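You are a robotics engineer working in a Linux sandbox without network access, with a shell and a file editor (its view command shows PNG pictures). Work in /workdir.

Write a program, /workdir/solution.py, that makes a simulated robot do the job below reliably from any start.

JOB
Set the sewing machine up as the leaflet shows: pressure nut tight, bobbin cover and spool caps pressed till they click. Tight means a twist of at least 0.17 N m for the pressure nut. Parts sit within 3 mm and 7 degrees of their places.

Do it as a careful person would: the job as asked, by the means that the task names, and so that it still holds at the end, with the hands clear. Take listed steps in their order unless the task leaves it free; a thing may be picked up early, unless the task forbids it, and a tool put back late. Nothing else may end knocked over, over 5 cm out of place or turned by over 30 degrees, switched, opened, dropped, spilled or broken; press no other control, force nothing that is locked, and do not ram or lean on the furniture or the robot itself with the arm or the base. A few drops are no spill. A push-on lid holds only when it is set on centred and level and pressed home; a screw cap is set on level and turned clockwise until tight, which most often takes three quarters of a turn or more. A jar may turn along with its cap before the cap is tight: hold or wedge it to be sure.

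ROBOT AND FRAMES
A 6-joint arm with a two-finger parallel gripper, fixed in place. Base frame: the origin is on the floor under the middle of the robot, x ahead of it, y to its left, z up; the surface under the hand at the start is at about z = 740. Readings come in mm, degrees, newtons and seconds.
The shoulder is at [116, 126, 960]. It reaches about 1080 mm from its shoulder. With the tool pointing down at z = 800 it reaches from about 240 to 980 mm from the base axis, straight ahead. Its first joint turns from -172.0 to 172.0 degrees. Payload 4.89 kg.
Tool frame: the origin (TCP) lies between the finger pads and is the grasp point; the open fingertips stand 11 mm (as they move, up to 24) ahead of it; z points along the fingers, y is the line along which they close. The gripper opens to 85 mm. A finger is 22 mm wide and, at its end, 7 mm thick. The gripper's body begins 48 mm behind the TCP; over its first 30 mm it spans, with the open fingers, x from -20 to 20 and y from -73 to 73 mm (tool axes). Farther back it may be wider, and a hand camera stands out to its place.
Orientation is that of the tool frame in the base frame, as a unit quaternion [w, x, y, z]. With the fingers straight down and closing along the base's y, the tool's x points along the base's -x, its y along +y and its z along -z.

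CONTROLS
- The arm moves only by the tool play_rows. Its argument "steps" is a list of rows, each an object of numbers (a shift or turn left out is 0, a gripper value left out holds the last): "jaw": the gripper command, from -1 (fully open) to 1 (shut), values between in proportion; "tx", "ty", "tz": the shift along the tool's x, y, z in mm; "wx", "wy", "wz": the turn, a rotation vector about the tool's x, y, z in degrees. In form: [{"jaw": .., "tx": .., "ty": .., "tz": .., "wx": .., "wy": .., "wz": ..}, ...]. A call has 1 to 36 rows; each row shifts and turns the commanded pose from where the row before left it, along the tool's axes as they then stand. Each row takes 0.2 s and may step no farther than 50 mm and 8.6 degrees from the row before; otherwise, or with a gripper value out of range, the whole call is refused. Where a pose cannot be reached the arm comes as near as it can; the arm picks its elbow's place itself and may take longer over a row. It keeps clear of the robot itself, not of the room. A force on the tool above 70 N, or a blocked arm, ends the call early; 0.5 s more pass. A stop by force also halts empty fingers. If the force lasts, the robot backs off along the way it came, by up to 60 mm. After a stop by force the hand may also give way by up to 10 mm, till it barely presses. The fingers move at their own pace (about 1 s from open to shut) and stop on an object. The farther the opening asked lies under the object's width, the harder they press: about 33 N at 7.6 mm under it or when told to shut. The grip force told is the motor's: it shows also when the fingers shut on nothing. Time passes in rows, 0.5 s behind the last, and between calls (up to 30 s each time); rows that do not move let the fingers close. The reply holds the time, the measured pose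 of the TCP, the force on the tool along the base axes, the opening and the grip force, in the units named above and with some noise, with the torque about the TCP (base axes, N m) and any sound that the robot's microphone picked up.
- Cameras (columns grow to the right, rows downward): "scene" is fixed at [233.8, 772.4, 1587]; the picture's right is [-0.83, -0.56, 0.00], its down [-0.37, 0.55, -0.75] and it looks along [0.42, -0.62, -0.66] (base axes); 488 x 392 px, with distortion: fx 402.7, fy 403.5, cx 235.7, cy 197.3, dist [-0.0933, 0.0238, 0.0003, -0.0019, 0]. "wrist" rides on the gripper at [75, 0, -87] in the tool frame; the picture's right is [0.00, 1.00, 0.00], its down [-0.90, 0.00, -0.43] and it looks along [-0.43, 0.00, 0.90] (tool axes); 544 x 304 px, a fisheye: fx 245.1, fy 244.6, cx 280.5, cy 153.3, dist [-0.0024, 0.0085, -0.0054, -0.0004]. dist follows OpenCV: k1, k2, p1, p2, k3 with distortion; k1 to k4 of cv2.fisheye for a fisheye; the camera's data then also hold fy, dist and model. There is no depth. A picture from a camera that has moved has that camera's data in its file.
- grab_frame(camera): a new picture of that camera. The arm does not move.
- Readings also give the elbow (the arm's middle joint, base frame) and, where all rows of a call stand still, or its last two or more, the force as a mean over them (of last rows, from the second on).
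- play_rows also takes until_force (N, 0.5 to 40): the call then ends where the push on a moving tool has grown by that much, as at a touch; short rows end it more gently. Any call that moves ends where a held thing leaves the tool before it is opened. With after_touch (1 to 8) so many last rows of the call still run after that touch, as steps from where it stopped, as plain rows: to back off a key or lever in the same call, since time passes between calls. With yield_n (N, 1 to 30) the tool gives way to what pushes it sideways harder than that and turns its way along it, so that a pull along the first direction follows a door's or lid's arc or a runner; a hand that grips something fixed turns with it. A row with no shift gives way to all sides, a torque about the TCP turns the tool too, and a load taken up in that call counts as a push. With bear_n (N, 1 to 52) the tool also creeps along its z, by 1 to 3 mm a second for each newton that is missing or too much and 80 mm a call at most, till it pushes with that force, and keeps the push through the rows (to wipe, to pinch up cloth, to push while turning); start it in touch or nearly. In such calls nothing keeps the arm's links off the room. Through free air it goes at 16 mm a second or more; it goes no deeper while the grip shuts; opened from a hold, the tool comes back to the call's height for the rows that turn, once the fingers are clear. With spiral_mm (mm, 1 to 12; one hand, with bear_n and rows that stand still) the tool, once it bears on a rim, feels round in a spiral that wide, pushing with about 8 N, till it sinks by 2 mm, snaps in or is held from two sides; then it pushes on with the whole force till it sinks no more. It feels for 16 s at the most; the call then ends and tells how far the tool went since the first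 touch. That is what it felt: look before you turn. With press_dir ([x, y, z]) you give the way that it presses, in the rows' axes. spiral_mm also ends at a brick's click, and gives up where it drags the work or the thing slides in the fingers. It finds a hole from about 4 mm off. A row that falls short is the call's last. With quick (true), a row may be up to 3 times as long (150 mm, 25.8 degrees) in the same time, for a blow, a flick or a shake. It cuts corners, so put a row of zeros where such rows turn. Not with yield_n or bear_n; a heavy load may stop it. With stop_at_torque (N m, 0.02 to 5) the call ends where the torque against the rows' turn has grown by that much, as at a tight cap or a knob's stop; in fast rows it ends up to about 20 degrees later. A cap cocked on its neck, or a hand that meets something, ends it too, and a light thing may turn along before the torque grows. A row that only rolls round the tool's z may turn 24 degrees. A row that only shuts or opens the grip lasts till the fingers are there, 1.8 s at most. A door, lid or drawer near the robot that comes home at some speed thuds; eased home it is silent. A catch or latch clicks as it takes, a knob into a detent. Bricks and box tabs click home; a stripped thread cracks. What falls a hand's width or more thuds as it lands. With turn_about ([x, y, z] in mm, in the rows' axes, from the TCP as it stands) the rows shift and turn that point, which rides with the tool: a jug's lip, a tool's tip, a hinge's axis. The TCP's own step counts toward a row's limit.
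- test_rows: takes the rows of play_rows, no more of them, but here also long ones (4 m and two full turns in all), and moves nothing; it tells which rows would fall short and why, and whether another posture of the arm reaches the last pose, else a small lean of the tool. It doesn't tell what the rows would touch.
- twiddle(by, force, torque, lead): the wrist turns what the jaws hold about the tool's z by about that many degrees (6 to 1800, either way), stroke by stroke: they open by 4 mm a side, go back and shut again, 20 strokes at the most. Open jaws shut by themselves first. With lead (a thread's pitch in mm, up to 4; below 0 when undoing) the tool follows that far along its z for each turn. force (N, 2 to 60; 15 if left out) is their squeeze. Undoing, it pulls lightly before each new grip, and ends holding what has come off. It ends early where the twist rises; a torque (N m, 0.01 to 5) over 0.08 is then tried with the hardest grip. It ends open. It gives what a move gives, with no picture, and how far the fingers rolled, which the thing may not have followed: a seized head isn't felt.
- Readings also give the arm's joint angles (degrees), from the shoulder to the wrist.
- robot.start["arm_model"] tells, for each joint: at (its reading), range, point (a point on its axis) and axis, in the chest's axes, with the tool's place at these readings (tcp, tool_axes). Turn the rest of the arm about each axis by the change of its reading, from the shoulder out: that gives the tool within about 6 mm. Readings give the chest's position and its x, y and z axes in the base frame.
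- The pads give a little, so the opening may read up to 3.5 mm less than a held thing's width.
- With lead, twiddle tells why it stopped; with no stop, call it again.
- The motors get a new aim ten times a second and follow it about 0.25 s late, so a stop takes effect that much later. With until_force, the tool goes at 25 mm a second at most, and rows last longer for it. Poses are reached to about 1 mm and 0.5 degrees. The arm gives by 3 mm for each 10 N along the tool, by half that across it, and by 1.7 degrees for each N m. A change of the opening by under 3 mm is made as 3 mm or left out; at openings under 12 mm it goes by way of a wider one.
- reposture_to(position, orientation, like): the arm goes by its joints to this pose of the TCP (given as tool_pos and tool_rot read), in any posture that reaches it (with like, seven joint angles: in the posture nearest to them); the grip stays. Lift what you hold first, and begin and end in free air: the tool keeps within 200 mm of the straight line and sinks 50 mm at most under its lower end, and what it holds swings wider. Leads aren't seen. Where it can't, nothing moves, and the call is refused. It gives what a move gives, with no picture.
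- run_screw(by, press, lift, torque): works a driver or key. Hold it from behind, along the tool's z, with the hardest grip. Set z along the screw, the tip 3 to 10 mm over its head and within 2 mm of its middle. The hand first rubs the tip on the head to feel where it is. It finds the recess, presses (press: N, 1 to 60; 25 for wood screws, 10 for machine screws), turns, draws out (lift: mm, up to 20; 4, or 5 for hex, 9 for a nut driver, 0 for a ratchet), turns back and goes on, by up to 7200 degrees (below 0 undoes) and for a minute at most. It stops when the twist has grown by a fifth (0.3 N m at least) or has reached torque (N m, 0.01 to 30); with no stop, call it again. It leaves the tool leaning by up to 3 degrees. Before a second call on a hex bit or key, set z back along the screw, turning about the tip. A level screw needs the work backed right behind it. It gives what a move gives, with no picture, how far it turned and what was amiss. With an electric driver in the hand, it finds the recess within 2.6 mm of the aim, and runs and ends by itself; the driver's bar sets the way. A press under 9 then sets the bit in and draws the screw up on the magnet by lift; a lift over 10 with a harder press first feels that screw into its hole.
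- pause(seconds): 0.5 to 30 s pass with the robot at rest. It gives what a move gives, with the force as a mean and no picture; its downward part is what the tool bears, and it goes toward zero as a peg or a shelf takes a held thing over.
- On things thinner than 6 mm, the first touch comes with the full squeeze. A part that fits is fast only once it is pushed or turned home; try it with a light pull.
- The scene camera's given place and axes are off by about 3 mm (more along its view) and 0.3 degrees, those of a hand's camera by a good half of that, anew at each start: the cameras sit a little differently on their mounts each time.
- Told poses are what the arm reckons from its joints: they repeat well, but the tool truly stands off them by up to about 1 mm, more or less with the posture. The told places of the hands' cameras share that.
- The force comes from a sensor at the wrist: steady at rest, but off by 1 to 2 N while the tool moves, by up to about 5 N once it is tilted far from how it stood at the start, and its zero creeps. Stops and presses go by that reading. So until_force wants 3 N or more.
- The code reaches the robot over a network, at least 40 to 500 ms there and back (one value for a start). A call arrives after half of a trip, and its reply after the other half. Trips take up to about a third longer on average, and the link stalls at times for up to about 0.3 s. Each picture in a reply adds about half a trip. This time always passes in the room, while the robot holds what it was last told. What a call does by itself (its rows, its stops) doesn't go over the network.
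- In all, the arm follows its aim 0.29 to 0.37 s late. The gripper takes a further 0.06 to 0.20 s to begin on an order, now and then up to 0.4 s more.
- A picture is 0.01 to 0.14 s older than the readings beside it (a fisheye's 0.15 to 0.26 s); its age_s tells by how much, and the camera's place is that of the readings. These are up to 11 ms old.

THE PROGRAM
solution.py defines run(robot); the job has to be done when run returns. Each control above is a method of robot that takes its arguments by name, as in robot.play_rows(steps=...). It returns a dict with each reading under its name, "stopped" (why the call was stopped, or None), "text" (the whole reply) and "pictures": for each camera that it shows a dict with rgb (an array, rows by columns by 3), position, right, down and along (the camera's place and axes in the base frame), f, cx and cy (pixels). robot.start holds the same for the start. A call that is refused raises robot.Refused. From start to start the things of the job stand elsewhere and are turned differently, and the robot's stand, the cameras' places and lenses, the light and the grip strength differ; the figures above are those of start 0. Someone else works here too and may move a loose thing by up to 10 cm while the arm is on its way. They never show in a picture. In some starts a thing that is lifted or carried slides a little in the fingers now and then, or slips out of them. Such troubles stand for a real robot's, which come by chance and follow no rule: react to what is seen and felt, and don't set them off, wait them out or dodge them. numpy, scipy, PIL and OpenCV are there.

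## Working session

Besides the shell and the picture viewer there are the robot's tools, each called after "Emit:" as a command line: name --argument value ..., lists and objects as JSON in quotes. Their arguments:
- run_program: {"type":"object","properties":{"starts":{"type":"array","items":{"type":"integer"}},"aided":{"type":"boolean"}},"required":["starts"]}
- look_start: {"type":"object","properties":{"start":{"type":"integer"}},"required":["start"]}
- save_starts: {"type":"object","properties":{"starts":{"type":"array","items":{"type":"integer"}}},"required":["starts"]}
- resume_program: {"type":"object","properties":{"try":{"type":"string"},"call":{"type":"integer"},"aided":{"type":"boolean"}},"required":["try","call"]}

Start 0 reads:
time: 0.0
tool_pos: [484.2, -41.1, 1193.3]
tool_rot: [0.0, -0.001, 1.0, -0.001]
contact_force: [0.0, 0.0, 0.0]
moment: [0.0, 0.0, 0.0]
grip_width: 85.1
grip_force: 0.1
joint angles: [-23.8, -11.3, 0.0, 92.7, 81.5, 90.1, -23.9]
elbow: [-12.9, 39.9, 1377.1]
chest position: [0.1, -0.0, 960.0]
chest axes: [[1.0, -0.0002, 0.0], [0.0002, 1.0, 0.0], [0.0, 0.0, 1.0]]
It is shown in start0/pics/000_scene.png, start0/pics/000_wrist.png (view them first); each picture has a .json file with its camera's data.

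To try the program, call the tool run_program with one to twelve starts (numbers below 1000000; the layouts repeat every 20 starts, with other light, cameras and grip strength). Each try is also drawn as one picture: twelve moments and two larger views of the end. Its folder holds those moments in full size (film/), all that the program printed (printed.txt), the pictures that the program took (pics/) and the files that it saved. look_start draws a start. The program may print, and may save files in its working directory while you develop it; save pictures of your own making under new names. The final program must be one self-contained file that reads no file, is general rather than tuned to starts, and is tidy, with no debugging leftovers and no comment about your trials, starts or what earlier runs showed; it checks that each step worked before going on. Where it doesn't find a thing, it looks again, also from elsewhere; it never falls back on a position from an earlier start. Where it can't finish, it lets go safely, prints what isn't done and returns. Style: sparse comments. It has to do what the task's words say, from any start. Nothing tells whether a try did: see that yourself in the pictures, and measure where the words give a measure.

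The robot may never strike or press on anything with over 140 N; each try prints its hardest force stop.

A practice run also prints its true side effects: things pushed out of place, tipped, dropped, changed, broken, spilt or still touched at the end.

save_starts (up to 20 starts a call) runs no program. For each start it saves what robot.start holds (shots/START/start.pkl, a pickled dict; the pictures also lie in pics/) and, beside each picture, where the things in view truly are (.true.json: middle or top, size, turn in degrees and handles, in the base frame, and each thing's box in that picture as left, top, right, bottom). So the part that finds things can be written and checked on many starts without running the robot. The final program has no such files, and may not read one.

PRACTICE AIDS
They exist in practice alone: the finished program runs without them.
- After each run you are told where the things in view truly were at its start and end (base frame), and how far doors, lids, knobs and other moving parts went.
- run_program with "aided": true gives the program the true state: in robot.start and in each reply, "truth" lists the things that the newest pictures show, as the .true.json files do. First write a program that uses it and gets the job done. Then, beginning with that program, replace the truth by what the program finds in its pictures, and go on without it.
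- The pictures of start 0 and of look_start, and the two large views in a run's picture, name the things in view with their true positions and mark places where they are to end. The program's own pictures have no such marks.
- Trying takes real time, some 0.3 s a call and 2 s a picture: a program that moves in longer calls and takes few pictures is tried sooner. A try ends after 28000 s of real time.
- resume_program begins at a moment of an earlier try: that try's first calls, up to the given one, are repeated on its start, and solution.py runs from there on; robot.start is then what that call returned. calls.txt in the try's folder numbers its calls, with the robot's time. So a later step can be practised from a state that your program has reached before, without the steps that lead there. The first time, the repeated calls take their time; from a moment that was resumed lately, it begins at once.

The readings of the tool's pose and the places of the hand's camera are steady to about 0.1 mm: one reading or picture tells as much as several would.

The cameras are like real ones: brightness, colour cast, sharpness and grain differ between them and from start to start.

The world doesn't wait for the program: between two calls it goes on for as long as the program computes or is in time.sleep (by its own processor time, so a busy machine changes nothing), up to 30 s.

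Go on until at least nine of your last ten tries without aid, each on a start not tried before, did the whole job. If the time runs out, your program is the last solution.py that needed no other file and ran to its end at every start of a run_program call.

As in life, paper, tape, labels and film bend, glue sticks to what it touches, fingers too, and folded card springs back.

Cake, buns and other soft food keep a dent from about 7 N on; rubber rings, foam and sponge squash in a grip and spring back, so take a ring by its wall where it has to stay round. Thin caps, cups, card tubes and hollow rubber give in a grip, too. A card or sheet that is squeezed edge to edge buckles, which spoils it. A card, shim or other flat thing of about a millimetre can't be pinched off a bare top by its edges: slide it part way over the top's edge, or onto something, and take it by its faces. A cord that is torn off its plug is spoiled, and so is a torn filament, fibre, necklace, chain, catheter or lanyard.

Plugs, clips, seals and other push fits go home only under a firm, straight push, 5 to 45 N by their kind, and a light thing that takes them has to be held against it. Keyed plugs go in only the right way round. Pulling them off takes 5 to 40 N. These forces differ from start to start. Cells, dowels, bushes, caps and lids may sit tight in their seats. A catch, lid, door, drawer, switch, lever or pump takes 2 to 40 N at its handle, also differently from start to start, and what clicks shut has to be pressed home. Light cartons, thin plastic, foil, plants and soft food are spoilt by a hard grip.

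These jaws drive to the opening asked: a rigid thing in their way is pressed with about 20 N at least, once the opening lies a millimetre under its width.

```bash
cd /workdir; ls -laR . | head -50; cat start0/pics/*.json; nproc; free -g; python3 -c "import cv2, scipy, numpy; print(cv2.__version__, scipy.__version__, numpy.__version__)"
```

```text
.:
total 16
drwxr-xr-x  4 agent agent 4096 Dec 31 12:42 .
drwxr-xr-x 22 root  root  4096 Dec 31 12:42 ..
drwxr-xr-x  2 agent agent 4096 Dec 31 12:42 pics
drwxr-xr-x  3 agent agent 4096 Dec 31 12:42 start0

./pics:
total 8
drwxr-xr-x 2 agent agent 4096 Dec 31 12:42 .
drwxr-xr-x 4 agent agent 4096 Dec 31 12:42 ..

./start0:
total 12
drwxr-xr-x 3 agent agent 4096 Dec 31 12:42 .
drwxr-xr-x 4 agent agent 4096 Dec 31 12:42 ..
drwxr-xr-x 2 agent agent 4096 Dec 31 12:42 pics

./start0/pics:
total 580
drwxr-xr-x 2 agent agent   4096 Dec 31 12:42 .
drwxr-xr-x 3 agent agent   4096 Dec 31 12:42 ..
-rw-r--r-- 1 agent agent    276 Jan  1  1970 000_scene.json
-rw-r--r-- 1 agent agent 326457 Jan  1  1970 000_scene.png
-rw-r--r-- 1 agent agent    272 Jan  1  1970 000_wrist.json
-rw-r--r-- 1 agent agent 245932 Jan  1  1970 000_wrist.png
{"position": [233.8, 772.4, 1587.0], "right": [-0.8306, -0.5569, 0.0], "down": [-0.3689, 0.5502, -0.7491], "along": [0.4172, -0.6222, -0.6625], "f": 402.7, "cx": 235.7, "cy": 197.3, "fy": 403.5, "dist": [-0.0933, 0.0238, 0.0003, -0.0019, 0], "model": "radial", "age_s": 0.036}{"position": [408.8, -41.5, 1280.3], "right": [-0.002, 1.0, -0.0017], "down": [0.9029, 0.0026, 0.4298], "along": [0.4298, -0.0006, -0.9029], "f": 245.1, "cx": 280.5, "cy": 153.3, "fy": 244.6, "dist": [-0.0024, 0.0085, -0.0054, -0.0004], "model": "fisheye", "age_s": 0.199}2
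               total        used        free      shared  buff/cache   available
Mem:               3           0           3           0           0           3
Swap:              0           0           0
4.12.0 1.16.1 2.3.5
```

View /workdir/start0/pics/000_scene.png

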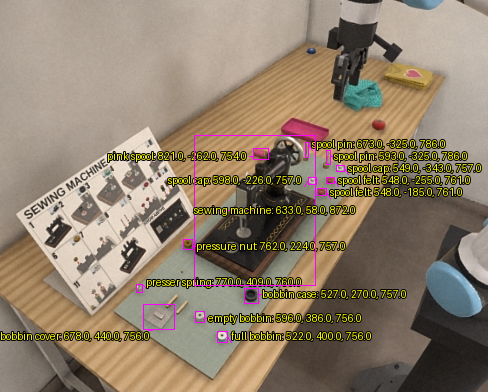

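View /workdir/start0/pics/000_wrist.png

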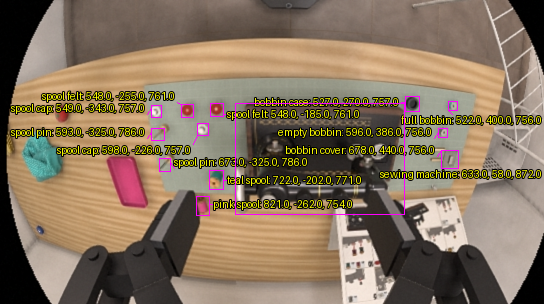

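Emit:
save_starts --starts '[0,1,2,3,4,5,6,7,8,9,10,11,12,13,14,15,16,17,18,19]'

```text
shots/0: start.pkl, pics/000_scene.true.json, pics/000_wrist.true.json
shots/1: start.pkl, pics/000_scene.true.json, pics/000_wrist.true.json
shots/2: start.pkl, pics/000_scene.true.json, pics/000_wrist.true.json
shots/3: start.pkl, pics/000_scene.true.json, pics/000_wrist.true.json
shots/4: start.pkl, pics/000_scene.true.json, pics/000_wrist.true.json
shots/5: start.pkl, pics/000_scene.true.json, pics/000_wrist.true.json
shots/6: start.pkl, pics/000_scene.true.json, pics/000_wrist.true.json
shots/7: start.pkl, pics/000_scene.true.json, pics/000_wrist.true.json
shots/8: start.pkl, pics/000_scene.true.json, pics/000_wrist.true.json
shots/9: start.pkl, pics/000_scene.true.json, pics/000_wrist.true.json
shots/10: start.pkl, pics/000_scene.true.json, pics/000_wrist.true.json
shots/11: start.pkl, pics/000_scene.true.json, pics/000_wrist.true.json
shots/12: start.pkl, pics/000_scene.true.json, pics/000_wrist.true.json
shots/13: start.pkl, pics/000_scene.true.json, pics/000_wrist.true.json
shots/14: start.pkl, pics/000_scene.true.json, pics/000_wrist.true.json
shots/15: start.pkl, pics/000_scene.true.json, pics/000_wrist.true.json
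shots/16: start.pkl, pics/000_scene.true.json, pics/000_wrist.true.json
shots/17: start.pkl, pics/000_scene.true.json, pics/000_wrist.true.json
shots/18: start.pkl, pics/000_scene.true.json, pics/000_wrist.true.json
shots/19: start.pkl, pics/000_scene.true.json, pics/000_wrist.true.json
```

```bash
cd /workdir; ls shots/0 shots/0/pics; cat shots/0/pics/000_scene.true.json; echo; cat shots/0/pics/000_wrist.true.json; python3 -c "
import pickle
d=pickle.load(open('shots/0/start.pkl','rb'))
for k,v in d.items():
    if k!='pictures': print(k,v)
for k,v in d['pictures'].items():
    print(k,{a:(b if a!='rgb' else b.shape) for a,b in v.items()})
"; pip list 2>/dev/null; which gcc g++ cc
```

```text
shots/0:
pics
start.pkl

shots/0/pics:
000_scene.json
000_scene.png
000_scene.true.json
000_wrist.json
000_wrist.png
000_wrist.true.json
{"time_s": 0.0, "things": [{"name": "bobbin case", "centre": [527.0, 270.0, 757.0], "size": [32.0, 32.0, 14.0], "yaw": 96.0, "tilt": 0, "foot_top_z": [750.0, 764.0], "box": [244, 288, 258, 303]}, {"name": "full bobbin", "centre": [522.0, 400.0, 756.0], "size": [21.0, 21.0, 12.0], "yaw": -116.0, "tilt": 0, "foot_top_z": [750.0, 761.0], "box": [217, 331, 227, 342]}, {"name": "empty bobbin", "centre": [596.0, 386.0, 756.0], "size": [21.0, 21.0, 12.0], "yaw": 173.0, "tilt": 0, "foot_top_z": [750.0, 761.0], "box": [195, 311, 204, 322]}, {"name": "presser spring", "centre": [770.0, 409.0, 760.0], "size": [12.0, 12.0, 20.0], "yaw": 8.0, "tilt": 0, "foot_top_z": [750.0, 770.0], "box": [136, 284, 142, 292]}, {"name": "spool pin", "centre": [673.0, -325.0, 786.0], "size": [6.0, 6.0, 72.0], "yaw": -90.0, "tilt": 0, "foot_top_z": [750.0, 822.0], "box": [305, 142, 308, 157]}, {"name": "spool felt", "centre": [548.0, -185.0, 761.0], "size": [28.0, 28.0, 4.0],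 "yaw": -90.0, "tilt": 0, "foot_top_z": [759.0, 763.0], "box": [317, 188, 326, 195]}, {"name": "teal spool", "centre": [722.0, -202.0, 771.0], "size": [30.0, 30.0, 43.0], "yaw": -106.0, "tilt": 0, "foot_top_z": [750.0, 793.0]}, {"name": "spool pin", "centre": [593.0, -325.0, 786.0], "size": [6.0, 6.0, 72.0], "yaw": -90.0, "tilt": 0, "foot_top_z": [750.0, 822.0], "box": [326, 150, 330, 164]}, {"name": "spool felt", "centre": [548.0, -255.0, 761.0], "size": [28.0, 28.0, 4.0], "yaw": -90.0, "tilt": 0, "foot_top_z": [759.0, 763.0], "box": [326, 177, 334, 183]}, {"name": "pink spool", "centre": [821.0, -262.0, 754.0], "size": [30.0, 30.0, 43.0], "yaw": -84.0, "tilt": 90, "foot_top_z": [736.0, 773.0], "box": [253, 148, 268, 159]}, {"name": "bobbin cover", "centre": [678.0, 440.0, 756.0], "size": [48.0, 52.0, 13.0], "yaw": 93.0, "tilt": 0, "foot_top_z": [750.0, 763.0], "box": [143, 304, 174, 329]}, {"name": "pressure nut", "centre": [762.0, 224.0, 757.0], "size": [25.0, 25.0, 14.0], "yaw": 77.0, "tilt": 0, "foot_top_z": [750.0, 764.0], "box": [183, 239, 192, 249]}, {"name": "spool cap", "centre": [549.0, -343.0, 757.0], "size": [27.0, 27.0, 15.0], "yaw": 166.0, "tilt": 0, "foot_top_z": [750.0, 765.0], "box": [336, 165, 344, 171]}, {"name": "spool cap", "centre": [598.0, -226.0, 757.0], "size": [27.0, 27.0, 15.0], "yaw": 178.0, "tilt": 0, "foot_top_z": [750.0, 765.0], "box": [308, 177, 316, 184]}, {"name": "sewing machine", "centre": [633.0, 58.0, 872.0], "size": [357.0, 190.0, 245.0], "yaw": -90.0, "tilt": 0, "foot_top_z": [750.0, 995.0], "box": [194, 135, 315, 285]}]}
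{"time_s": 0.0, "things": [{"name": "bobbin case", "centre": [527.0, 270.0, 757.0], "size": [32.0, 32.0, 14.0], "yaw": 96.0, "tilt": 0, "foot_top_z": [750.0, 764.0], "box": [405, 96, 419, 111]}, {"name": "full bobbin", "centre": [522.0, 400.0, 756.0], "size": [21.0, 21.0, 12.0], "yaw": -116.0, "tilt": 0, "foot_top_z": [750.0, 761.0], "box": [448, 101, 457, 110]}, {"name": "empty bobbin", "centre": [596.0, 386.0, 756.0], "size": [21.0, 21.0, 12.0], "yaw": 173.0, "tilt": 0, "foot_top_z": [750.0, 761.0], "box": [438, 128, 447, 137]}, {"name": "presser spring", "centre": [770.0, 409.0, 760.0], "size": [12.0, 12.0, 20.0], "yaw": 8.0, "tilt": 0, "foot_top_z": [750.0, 770.0]}, {"name": "spool pin", "centre": [673.0, -325.0, 786.0], "size": [6.0, 6.0, 72.0], "yaw": -90.0, "tilt": 0, "foot_top_z": [750.0, 822.0], "box": [159, 158, 170, 171]}, {"name": "spool felt", "centre": [548.0, -185.0, 761.0], "size": [28.0, 28.0, 4.0], "yaw": -90.0, "tilt": 0, "foot_top_z": [759.0, 763.0], "box": [210, 103, 223, 116]}, {"name": "teal spool", "centre": [722.0, -202.0, 771.0], "size": [30.0, 30.0, 43.0], "yaw": -106.0, "tilt": 0, "foot_top_z": [750.0, 793.0], "box": [209, 170, 223, 189]}, {"name": "spool pin", "centre": [593.0, -325.0, 786.0], "size": [6.0, 6.0, 72.0], "yaw": -90.0, "tilt": 0, "foot_top_z": [750.0, 822.0], "box": [151, 128, 164, 140]}, {"name": "spool felt", "centre": [548.0, -255.0, 761.0], "size": [28.0, 28.0, 4.0], "yaw": -90.0, "tilt": 0, "foot_top_z": [759.0, 763.0], "box": [181, 104, 193, 117]}, {"name": "pink spool", "centre": [821.0, -262.0, 754.0], "size": [30.0, 30.0, 43.0], "yaw": -84.0, "tilt": 90, "foot_top_z": [736.0, 773.0], "box": [196, 196, 209, 215]}, {"name": "bobbin cover", "centre": [678.0, 440.0, 756.0], "size": [48.0, 52.0, 13.0], "yaw": 93.0, "tilt": 0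, "foot_top_z": [750.0, 763.0], "box": [441, 150, 458, 168]}, {"name": "pressure nut", "centre": [762.0, 224.0, 757.0], "size": [25.0, 25.0, 14.0], "yaw": 77.0, "tilt": 0, "foot_top_z": [750.0, 764.0]}, {"name": "spool cap", "centre": [549.0, -343.0, 757.0], "size": [27.0, 27.0, 15.0], "yaw": 166.0, "tilt": 0, "foot_top_z": [750.0, 765.0], "box": [151, 105, 161, 117]}, {"name": "spool cap", "centre": [598.0, -226.0, 757.0], "size": [27.0, 27.0, 15.0], "yaw": 178.0, "tilt": 0, "foot_top_z": [750.0, 765.0], "box": [197, 123, 208, 135]}, {"name": "sewing machine", "centre": [633.0, 58.0, 872.0], "size": [357.0, 190.0, 245.0], "yaw": -90.0, "tilt": 0, "foot_top_z": [750.0, 995.0], "box": [235, 103, 404, 214]}]}stopped None
text time: 0.0
tool_pos: [484.2, -41.1, 1193.3]
tool_rot: [0.0, -0.001, 1.0, -0.001]
contact_force: [0.0, 0.0, 0.0]
moment: [0.0, 0.0, 0.0]
grip_width: 85.1
grip_force: 0.1
joint angles: [-23.8, -11.3, 0.0, 92.7, 81.5, 90.1, -23.9]
elbow: [-12.9, 39.9, 1377.1]
chest position: [0.1, -0.0, 960.0]
chest axes: [[1.0, -0.0002, 0.0], [0.0002, 1.0, 0.0], [0.0, 0.0, 1.0]]
time 0.0
tool_pos [484.2, -41.1, 1193.3]
tool_rot [0.0, -0.001, 1.0, -0.001]
contact_force [0.0, 0.0, 0.0]
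moment [0.0, 0.0, 0.0]
grip_width 85.1
grip_force 0.1
joint angles [-23.8, -11.3, 0.0, 92.7, 81.5, 90.1, -23.9]
elbow [-12.9, 39.9, 1377.1]
chest position [0.1, -0.0, 960.0]
chest axes [[1.0, -0.0002, 0.0], [0.0002, 1.0, 0.0], [0.0, 0.0, 1.0]]
arm_model {'at': [-23.82, -11.31, 0.0, 92.74, 81.48, 90.05, -23.91], 'range': [[-170.0, 170.0], [-95.0, 112.0], [0.0, 0.0], [2.0, 164.0], [-66.0, 273.0], [-170.0, 170.0], [-175.0, 175.0]], 'point': [[60.0, 0.0, 0.0], [115.7, 126.2, 0.0], [115.7, 126.2, 0.0], [-13.4, 40.1, 416.8], [341.2, -116.5, 475.1], [392.5, -0.3, 475.1], [484.0, -40.8, 375.2]], 'axis': [[0.0, 0.0, 1.0], [0.4039, 0.9148, 0.0], [0.0, 0.0, 0.0], [0.4039, 0.9148, 0.0], [-0.4039, -0.9148, 0.0], [-0.9148, 0.4039, -0.0008], [0.0004, -0.0012, -1.0]], 'slides': [False, False, False, False, False, False, False], 'tcp': [484.1, -41.0, 233.2], 'tool_axes': [[-1.0, -0.0015, -0.0004], [-0.0015, 1.0, -0.0012], [0.0004, -0.0012, -1.0]]}
scene {'position': array([ 233.8,  772.4, 1587. ]), 'right': array([-0.8306, -0.5569,  0.    ]), 'down': array([-0.3689,  0.5502, -0.7491]), 'along': array([ 0.4172, -0.6222, -0.6625]), 'f': 402.7, 'cx': 235.7, 'cy': 197.3, 'fy': 403.5, 'dist': array([-0.0933,  0.0238,  0.0003, -0.0019,  0.    ]), 'model': 'radial', 'age_s': 0.036, 'rgb': (392, 488, 3)}
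wrist {'position': array([ 408.8,  -41.5, 1280.3]), 'right': array([-0.002 ,  1.    , -0.0017]), 'down': array([0.9029, 0.0026, 0.4298]), 'along': array([ 4.298e-01, -6.000e-04, -9.029e-01]), 'f': 245.1, 'cx': 280.5, 'cy': 153.3, 'fy': 244.6, 'dist': array([-0.0024,  0.0085, -0.0054, -0.0004]), 'model': 'fisheye', 'age_s': 0.199, 'rgb': (304, 544, 3)}which: no gcc in (/usr/local/sbin:/usr/local/bin:/usr/sbin:/usr/bin:/sbin:/bin)
which: no g++ in (/usr/local/sbin:/usr/local/bin:/usr/sbin:/usr/bin:/sbin:/bin)
which: no cc in (/usr/local/sbin:/usr/local/bin:/usr/sbin:/usr/bin:/sbin:/bin)
```

```bash
cd /workdir; mkdir -p v; python3 -c "
import cv2
a=cv2.imread('shots/0/pics/000_scene.png'); cv2.imwrite('v/a.png',cv2.resize(a,None,fx=3,fy=3,interpolation=cv2.INTER_CUBIC))
a=cv2.imread('shots/0/pics/000_wrist.png'); cv2.imwrite('v/b.png',cv2.resize(a,None,fx=3,fy=3,interpolation=cv2.INTER_CUBIC))
"
```

```text
(no output)
```

View /workdir/v/a.png

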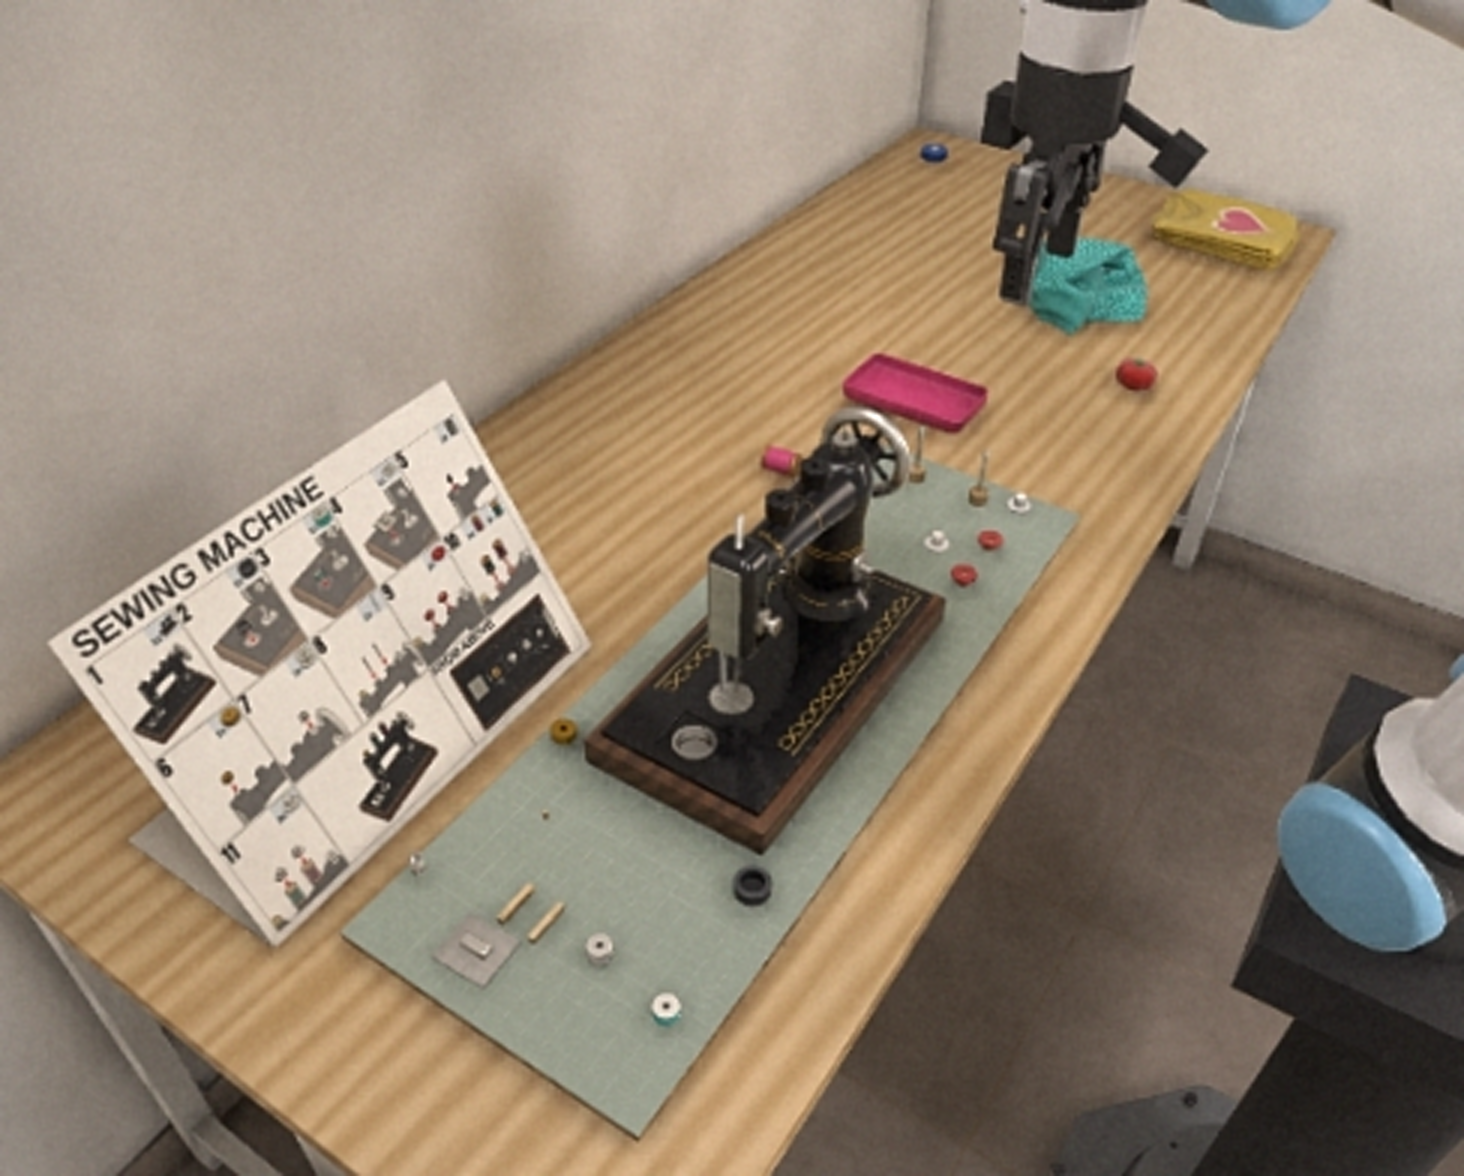

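View /workdir/v/b.png

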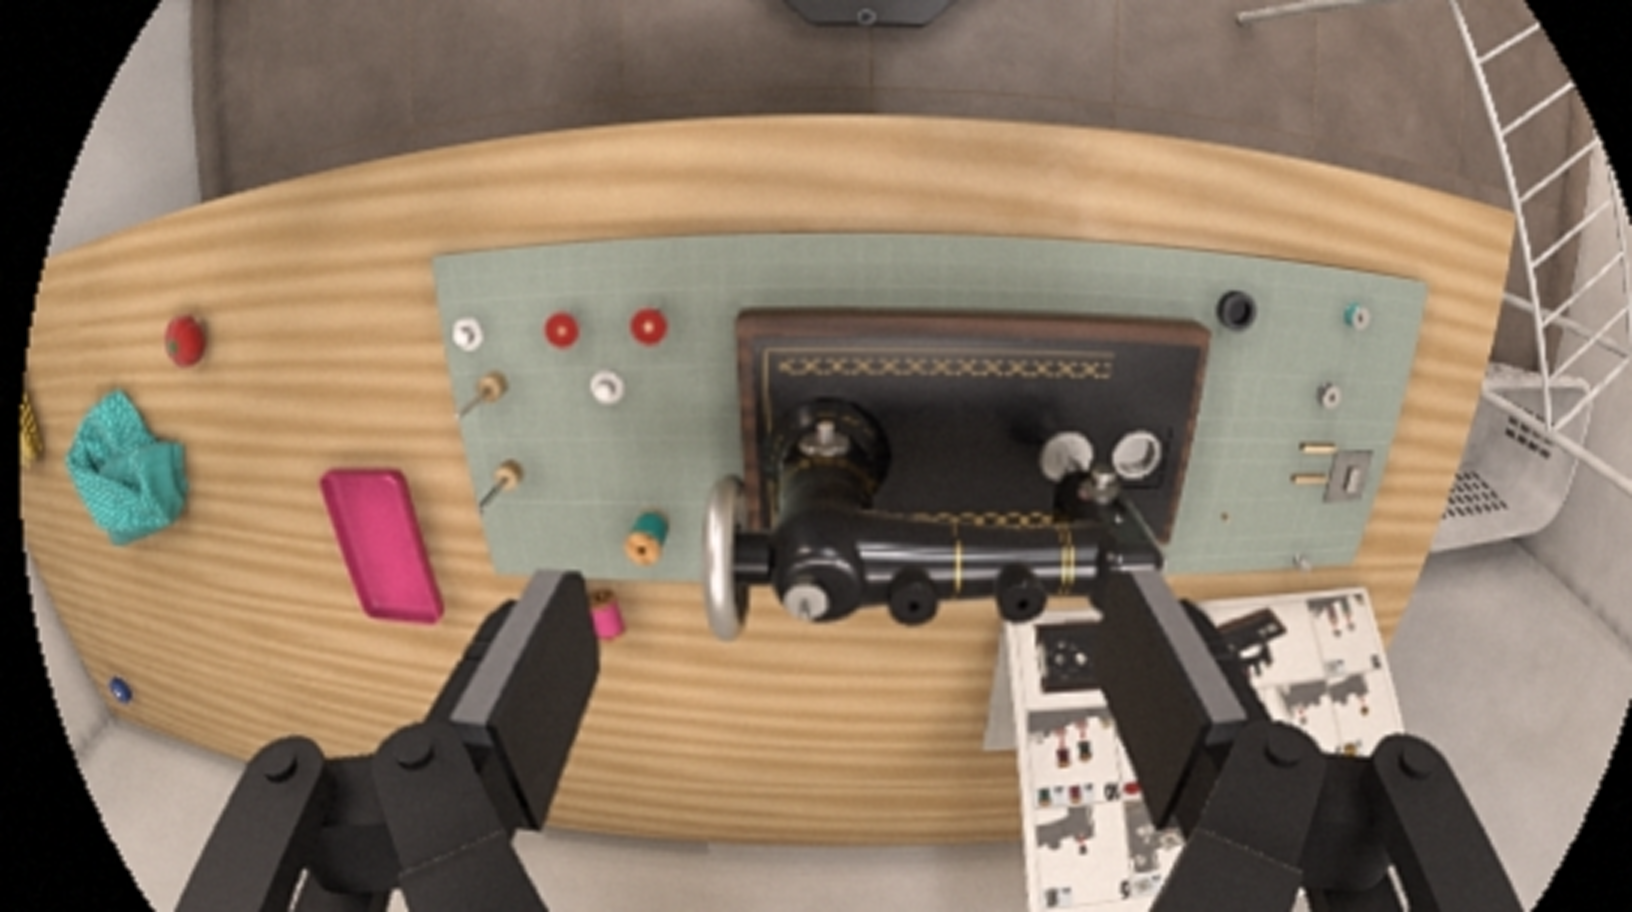

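```bash
cd /workdir; python3 -c "
import json,pickle
for s in range(20):
    T={}
    for c in ['scene','wrist']:
        for t in json.load(open(f'shots/{s}/pics/000_{c}.true.json'))['things']:
            T[(t['name'],tuple(t['centre']))]=t
    d=pickle.load(open(f'shots/{s}/start.pkl','rb'))
    print('==',s,d['tool_pos'],d['chest position'],d['pictures']['scene']['position'],d['pictures']['scene']['rgb'].shape,d['pictures']['wrist']['rgb'].shape,d['pictures']['wrist']['f'],len(T))
    for k in sorted(T):
        t=T[k]; print('   ',t['name'],[int(x) for x in t['centre']],[int(x) for x in t['size']],int(t['yaw']),t['tilt'],[int(x) for x in t['foot_top_z']],{a:b for a,b in t.items() if a not in ('name','centre','size','yaw','tilt','foot_top_z','box')} or '')
" > layouts.txt; head -100 layouts.txt; grep == layouts.txt
python3 -c "
import cv2,numpy as np
for k in range(2):
    ims=[cv2.imread(f'shots/{s}/pics/000_scene.png') for s in range(k*12,min(20,k*12+12))]
    ims=[cv2.resize(i,(488,392)) for i in ims]
    cv2.imwrite(f'v/m{k}.png',np.vstack([np.hstack(ims[i:i+4]) for i in range(0,len(ims),4)]))
"
```

```text
== 0 [484.2, -41.1, 1193.3] [0.1, -0.0, 960.0] [ 233.8  772.4 1587. ] (392, 488, 3) (304, 544, 3) 245.1 15
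    bobbin case [527, 270, 757] [32, 32, 14] 96 0 [750, 764] 
    bobbin cover [678, 440, 756] [48, 52, 13] 93 0 [750, 763] 
    empty bobbin [596, 386, 756] [21, 21, 12] 173 0 [750, 761] 
    full bobbin [522, 400, 756] [21, 21, 12] -116 0 [750, 761] 
    pink spool [821, -262, 754] [30, 30, 43] -84 90 [736, 773] 
    presser spring [770, 409, 760] [12, 12, 20] 8 0 [750, 770] 
    pressure nut [762, 224, 757] [25, 25, 14] 77 0 [750, 764] 
    sewing machine [633, 58, 872] [357, 190, 245] -90 0 [750, 995] 
    spool cap [549, -343, 757] [27, 27, 15] 166 0 [750, 765] 
    spool cap [598, -226, 757] [27, 27, 15] 178 0 [750, 765] 
    spool felt [548, -255, 761] [28, 28, 4] -90 0 [759, 763] 
    spool felt [548, -185, 761] [28, 28, 4] -90 0 [759, 763] 
    spool pin [593, -325, 786] [6, 6, 72] -90 0 [750, 822] 
    spool pin [673, -325, 786] [6, 6, 72] -90 0 [750, 822] 
    teal spool [722, -202, 771] [30, 30, 43] -106 0 [750, 793] 
== 1 [547.3, 118.5, 1216.0] [0.1, 0.0, 959.9] [ 205.   502.3 1738. ] (392, 488, 3) (304, 544, 3) 245.1 15
    bobbin case [646, 170, 757] [32, 32, 14] 76 0 [750, 764] 
    bobbin cover [511, 172, 756] [48, 52, 13] 74 0 [750, 763] 
    empty bobbin [539, 114, 756] [21, 21, 12] 33 0 [750, 761] 
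    full bobbin [547, 225, 756] [21, 21, 12] -56 0 [750, 761] 
    pink spool [724, -224, 771] [30, 30, 43] 74 0 [750, 793] 
    presser spring [469, 21, 760] [12, 12, 20] 4 0 [750, 770] 
    pressure nut [706, 191, 757] [25, 25, 14] -144 0 [750, 764] 
    sewing machine [583, -92, 872] [357, 190, 245] -90 0 [750, 995] 
    spool cap [450, -173, 757] [27, 27, 15] -28 0 [750, 765] 
    spool cap [680, -489, 757] [27, 27, 15] 51 0 [750, 765] 
    spool felt [498, -405, 761] [28, 28, 4] -90 0 [759, 763] 
    spool felt [498, -335, 761] [28, 28, 4] -90 0 [759, 763] 
    spool pin [543, -475, 786] [6, 6, 72] -90 0 [750, 822] 
    spool pin [623, -475, 786] [6, 6, 72] -90 0 [750, 822] 
    teal spool [699, -429, 771] [30, 30, 43] 16 0 [750, 793] 
== 2 [560.0, -207.4, 1183.0] [-0.1, 0.2, 960.1] [ 427.7 1117.2 1946.8] (392, 488, 3) (304, 544, 3) 245.1 12
    bobbin case [529, 438, 755] [32, 32, 14] 66 45 [735, 775] 
    bobbin cover [687, 425, 763] [48, 52, 13] 137 11 [750, 777] 
    empty bobbin [712, 320, 756] [21, 21, 12] 139 0 [750, 761] 
    full bobbin [540, 375, 756] [21, 21, 12] -144 0 [750, 761] 
    pink spool [809, -294, 771] [30, 30, 43] 32 0 [750, 793] 
    presser spring [720, 529, 760] [12, 12, 20] -85 0 [750, 770] 
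    pressure nut [598, 503, 757] [25, 25, 14] -100 0 [750, 764] 
    spool cap [601, -257, 757] [27, 27, 15] -8 0 [750, 765] 
    spool cap [711, -150, 757] [27, 27, 15] 167 0 [750, 765] 
    spool felt [598, -205, 761] [28, 28, 4] -90 0 [759, 763] 
    spool felt [598, -135, 761] [28, 28, 4] -90 0 [759, 763] 
    teal spool [801, -160, 771] [30, 30, 43] -136 0 [750, 793] 
== 3 [544.9, -131.8, 1214.4] [0.1, 0.0, 960.0] [-410.7 -585.1 1578. ] (392, 488, 3) (304, 544, 3) 245.1 13
    bobbin case [547, -266, 753] [32, 32, 14] 37 30 [738, 768] 
    bobbin cover [786, -262, 756] [48, 52, 13] 180 0 [750, 763] 
    empty bobbin [645, -353, 756] [21, 21, 12] 54 0 [750, 761] 
    full bobbin [829, -302, 756] [21, 21, 12] -159 0 [750, 761] 
    pink spool [464, -758, 771] [30, 30, 43] -175 0 [750, 793] 
    pressure nut [659, -252, 757] [25, 25, 14] -63 0 [750, 764] 
    spool cap [294, -938, 757] [27, 27, 15] -163 0 [750, 765] 
    spool cap [303, -819, 757] [27, 27, 15] -27 0 [750, 765] 
    spool felt [207, -709, 761] [28, 28, 4] -135 0 [759, 763] 
    spool felt [257, -660, 761] [28, 28, 4] -135 0 [759, 763] 
    spool pin [190, -791, 786] [6, 6, 72] -135 0 [750, 822] 
    spool pin [246, -847, 786] [6, 6, 72] -135 0 [750, 822] 
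    teal spool [377, -870, 771] [30, 30, 43] -116 0 [750, 793] 
== 4 [412.4, -218.7, 1154.5] [-0.1, 0.1, 960.0] [-561.9 -705.9 1779.2] (392, 488, 3) (304, 544, 3) 245.1 14
    bobbin case [834, -163, 757] [32, 32, 14] -167 0 [750, 764] 
    bobbin cover [721, -107, 756] [48, 52, 13] 43 0 [750, 763] 
    empty bobbin [851, -254, 756] [21, 21, 12] -142 0 [750, 761] 
    full bobbin [545, -317, 756] [21, 21, 12] 116 0 [750, 761] 
    pink spool [330, -703, 771] [30, 30, 43] 19 0 [750, 793] 
    pressure nut [797, -221, 757] [25, 25, 14] -20 0 [750, 764] 
    sewing machine [560, -477, 872] [357, 190, 245] -135 0 [750, 995] 
    spool cap [325, -817, 757] [27, 27, 15] 64 0 [750, 765] 
    spool cap [422, -636, 757] [27, 27, 15] 30 0 [750, 765] 
    spool felt [278, -638, 761] [28, 28, 4] -135 0 [759, 763] 
    spool felt [328, -589, 761] [28, 28, 4] -135 0 [759, 763] 
    spool pin [260, -720, 786] [6, 6, 72] -135 0 [750, 822] 
    spool pin [317, -776, 786] [6, 6, 72] -135 0 [750, 822] 
    teal spool [236, -670, 771] [30, 30, 43] -111 0 [750, 793] 
== 5 [559.9, -257.6, 1141.1] [-0.0, 0.0, 959.9] [ 384.8  373.  1742.4] (392, 488, 3) (304, 544, 3) 245.1 15
    bobbin case [485, -188, 753] [32, 32, 14] -104 31 [736, 771] 
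    bobbin cover [723, -312, 756] [48, 52, 13] 164 0 [750, 763] 
    empty bobbin [644, -334, 756] [21, 21, 12] 174 0 [750, 761] 
    full bobbin [692, -363, 756] [21, 21, 12] -59 0 [750, 761] 
    pink spool [159, -795, 755] [30, 30, 43] -40 90 [735, 775] 
    presser spring [694, -92, 760] [12, 12, 20] -29 0 [750, 770] 
    pressure nut [827, -235, 757] [25, 25, 14] 112 0 [750, 764] 
    sewing machine [454, -442, 872] [357, 190, 245] -135 0 [750, 995] 
    sewing machine board [455, -440, 753] [860, 300, 26] -135 0 [740, 766] 
    spool cap [274, -688, 757] [27, 27, 15] 163 0 [750, 765] 
    spool cap [540, -561, 757] [27, 27, 15] 18 0 [750, 765] 
    spool felt [172, -603, 761] [28, 28, 4] -135 0 [759, 763] 
    spool felt [221, -554, 761] [28, 28, 4] -135 0 [759, 763] 
    spool pin [154, -684, 786] [6, 6, 72] -135 0 [750, 822] 
    spool pin [211, -741, 786] [6, 6, 72] -135 0 [750, 822] 
== 6 [365.4, -431.5, 1152.2] [-0.1, 0.1, 960.0] [ 774.8  565.4 1895.7] (392, 488, 3) (304, 544, 3) 245.1 16
    bobbin case [631, -249, 757] [32, 32, 14] -56 0 [750, 764] 
    bobbin cover [566, -150, 756] [48, 52, 13] -73 0 [750, 763] 
    empty bobbin [364, -306, 751] [21, 21, 12] 101 36 [738, 764] 
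    full bobbin [469, -200, 750] [21, 21, 12] 56 32 [739, 762] 
    pink spool [330, -771, 771] [30, 30, 43] 74 0 [750, 793] 
    presser spring [668, -309, 760] [12, 12, 20] 147 0 [750, 770] 
    pressure nut [721, -344, 757] [25, 25, 14] 2 0 [750, 764] 
    sewing machine [418, -477, 872] [357, 190, 245] -135 0 [750, 995] 
    sewing machine board [419, -476, 753] [860, 300, 26] -135 0 [740, 766] 
== 0 [484.2, -41.1, 1193.3] [0.1, -0.0, 960.0] [ 233.8  772.4 1587. ] (392, 488, 3) (304, 544, 3) 245.1 15
== 1 [547.3, 118.5, 1216.0] [0.1, 0.0, 959.9] [ 205.   502.3 1738. ] (392, 488, 3) (304, 544, 3) 245.1 15
== 2 [560.0, -207.4, 1183.0] [-0.1, 0.2, 960.1] [ 427.7 1117.2 1946.8] (392, 488, 3) (304, 544, 3) 245.1 12
== 3 [544.9, -131.8, 1214.4] [0.1, 0.0, 960.0] [-410.7 -585.1 1578. ] (392, 488, 3) (304, 544, 3) 245.1 13
== 4 [412.4, -218.7, 1154.5] [-0.1, 0.1, 960.0] [-561.9 -705.9 1779.2] (392, 488, 3) (304, 544, 3) 245.1 14
== 5 [559.9, -257.6, 1141.1] [-0.0, 0.0, 959.9] [ 384.8  373.  1742.4] (392, 488, 3) (304, 544, 3) 245.1 15
== 6 [365.4, -431.5, 1152.2] [-0.1, 0.1, 960.0] [ 774.8  565.4 1895.7] (392, 488, 3) (304, 544, 3) 245.1 16
== 7 [484.4, 129.4, 1229.3] [0.0, 0.1, 960.0] [-349.5 -539.4 1684.6] (392, 488, 3) (304, 544, 3) 245.1 14
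== 8 [310.8, -358.4, 1209.0] [-0.0, -0.1, 959.9] [-134.9 -852.8 1679.9] (392, 488, 3) (304, 544, 3) 245.1 15
== 9 [374.0, 234.7, 1199.0] [-0.1, 0.1, 960.0] [-295.3 1220.2 1547.1] (392, 488, 3) (304, 544, 3) 245.1 12
== 10 [201.5, -429.6, 1215.4] [0.2, -0.0, 960.0] [ 569.3  386.8 1729. ] (392, 488, 3) (304, 544, 3) 245.1 14
== 11 [364.6, -237.2, 1229.1] [0.0, 0.1, 960.1] [-316.1 -446.4 1625. ] (392, 488, 3) (304, 544, 3) 245.1 14
== 12 [490.4, -93.5, 1199.6] [-0.0, 0.0, 960.0] [ -66.4 -527.  1734.4] (392, 488, 3) (304, 544, 3) 245.1 13
== 13 [388.1, 396.4, 1146.5] [-0.2, 0.1, 960.0] [ 297.6 1016.5 1785.2] (392, 488, 3) (304, 544, 3) 245.1 13
== 14 [381.8, 229.9, 1174.8] [0.0, -0.2, 959.9] [ 334.8 -764.5 2076.7] (392, 488, 3) (304, 544, 3) 245.1 13
== 15 [554.0, 83.6, 1135.5] [0.1, 0.0, 960.1] [  57.3 -698.7 1476.6] (392, 488, 3) (304, 544, 3) 245.1 15
== 16 [554.8, -80.2, 1171.8] [0.1, 0.1, 959.9] [-437.1 -246.8 1517.8] (392, 488, 3) (304, 544, 3) 245.1 14
== 17 [305.3, -362.6, 1221.5] [-0.1, -0.0, 960.1] [-515.1 -408.1 1499.3] (392, 488, 3) (304, 544, 3) 245.1 15
== 18 [193.0, -536.4, 1166.0] [-0.1, 0.1, 959.8] [ 721.9  382.4 2029.3] (392, 488, 3) (304, 544, 3) 245.1 15
== 19 [503.2, -246.4, 1203.3] [-0.1, -0.1, 960.0] [-271.9 -452.1 1775.4] (392, 488, 3) (304, 544, 3) 245.1 14
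```

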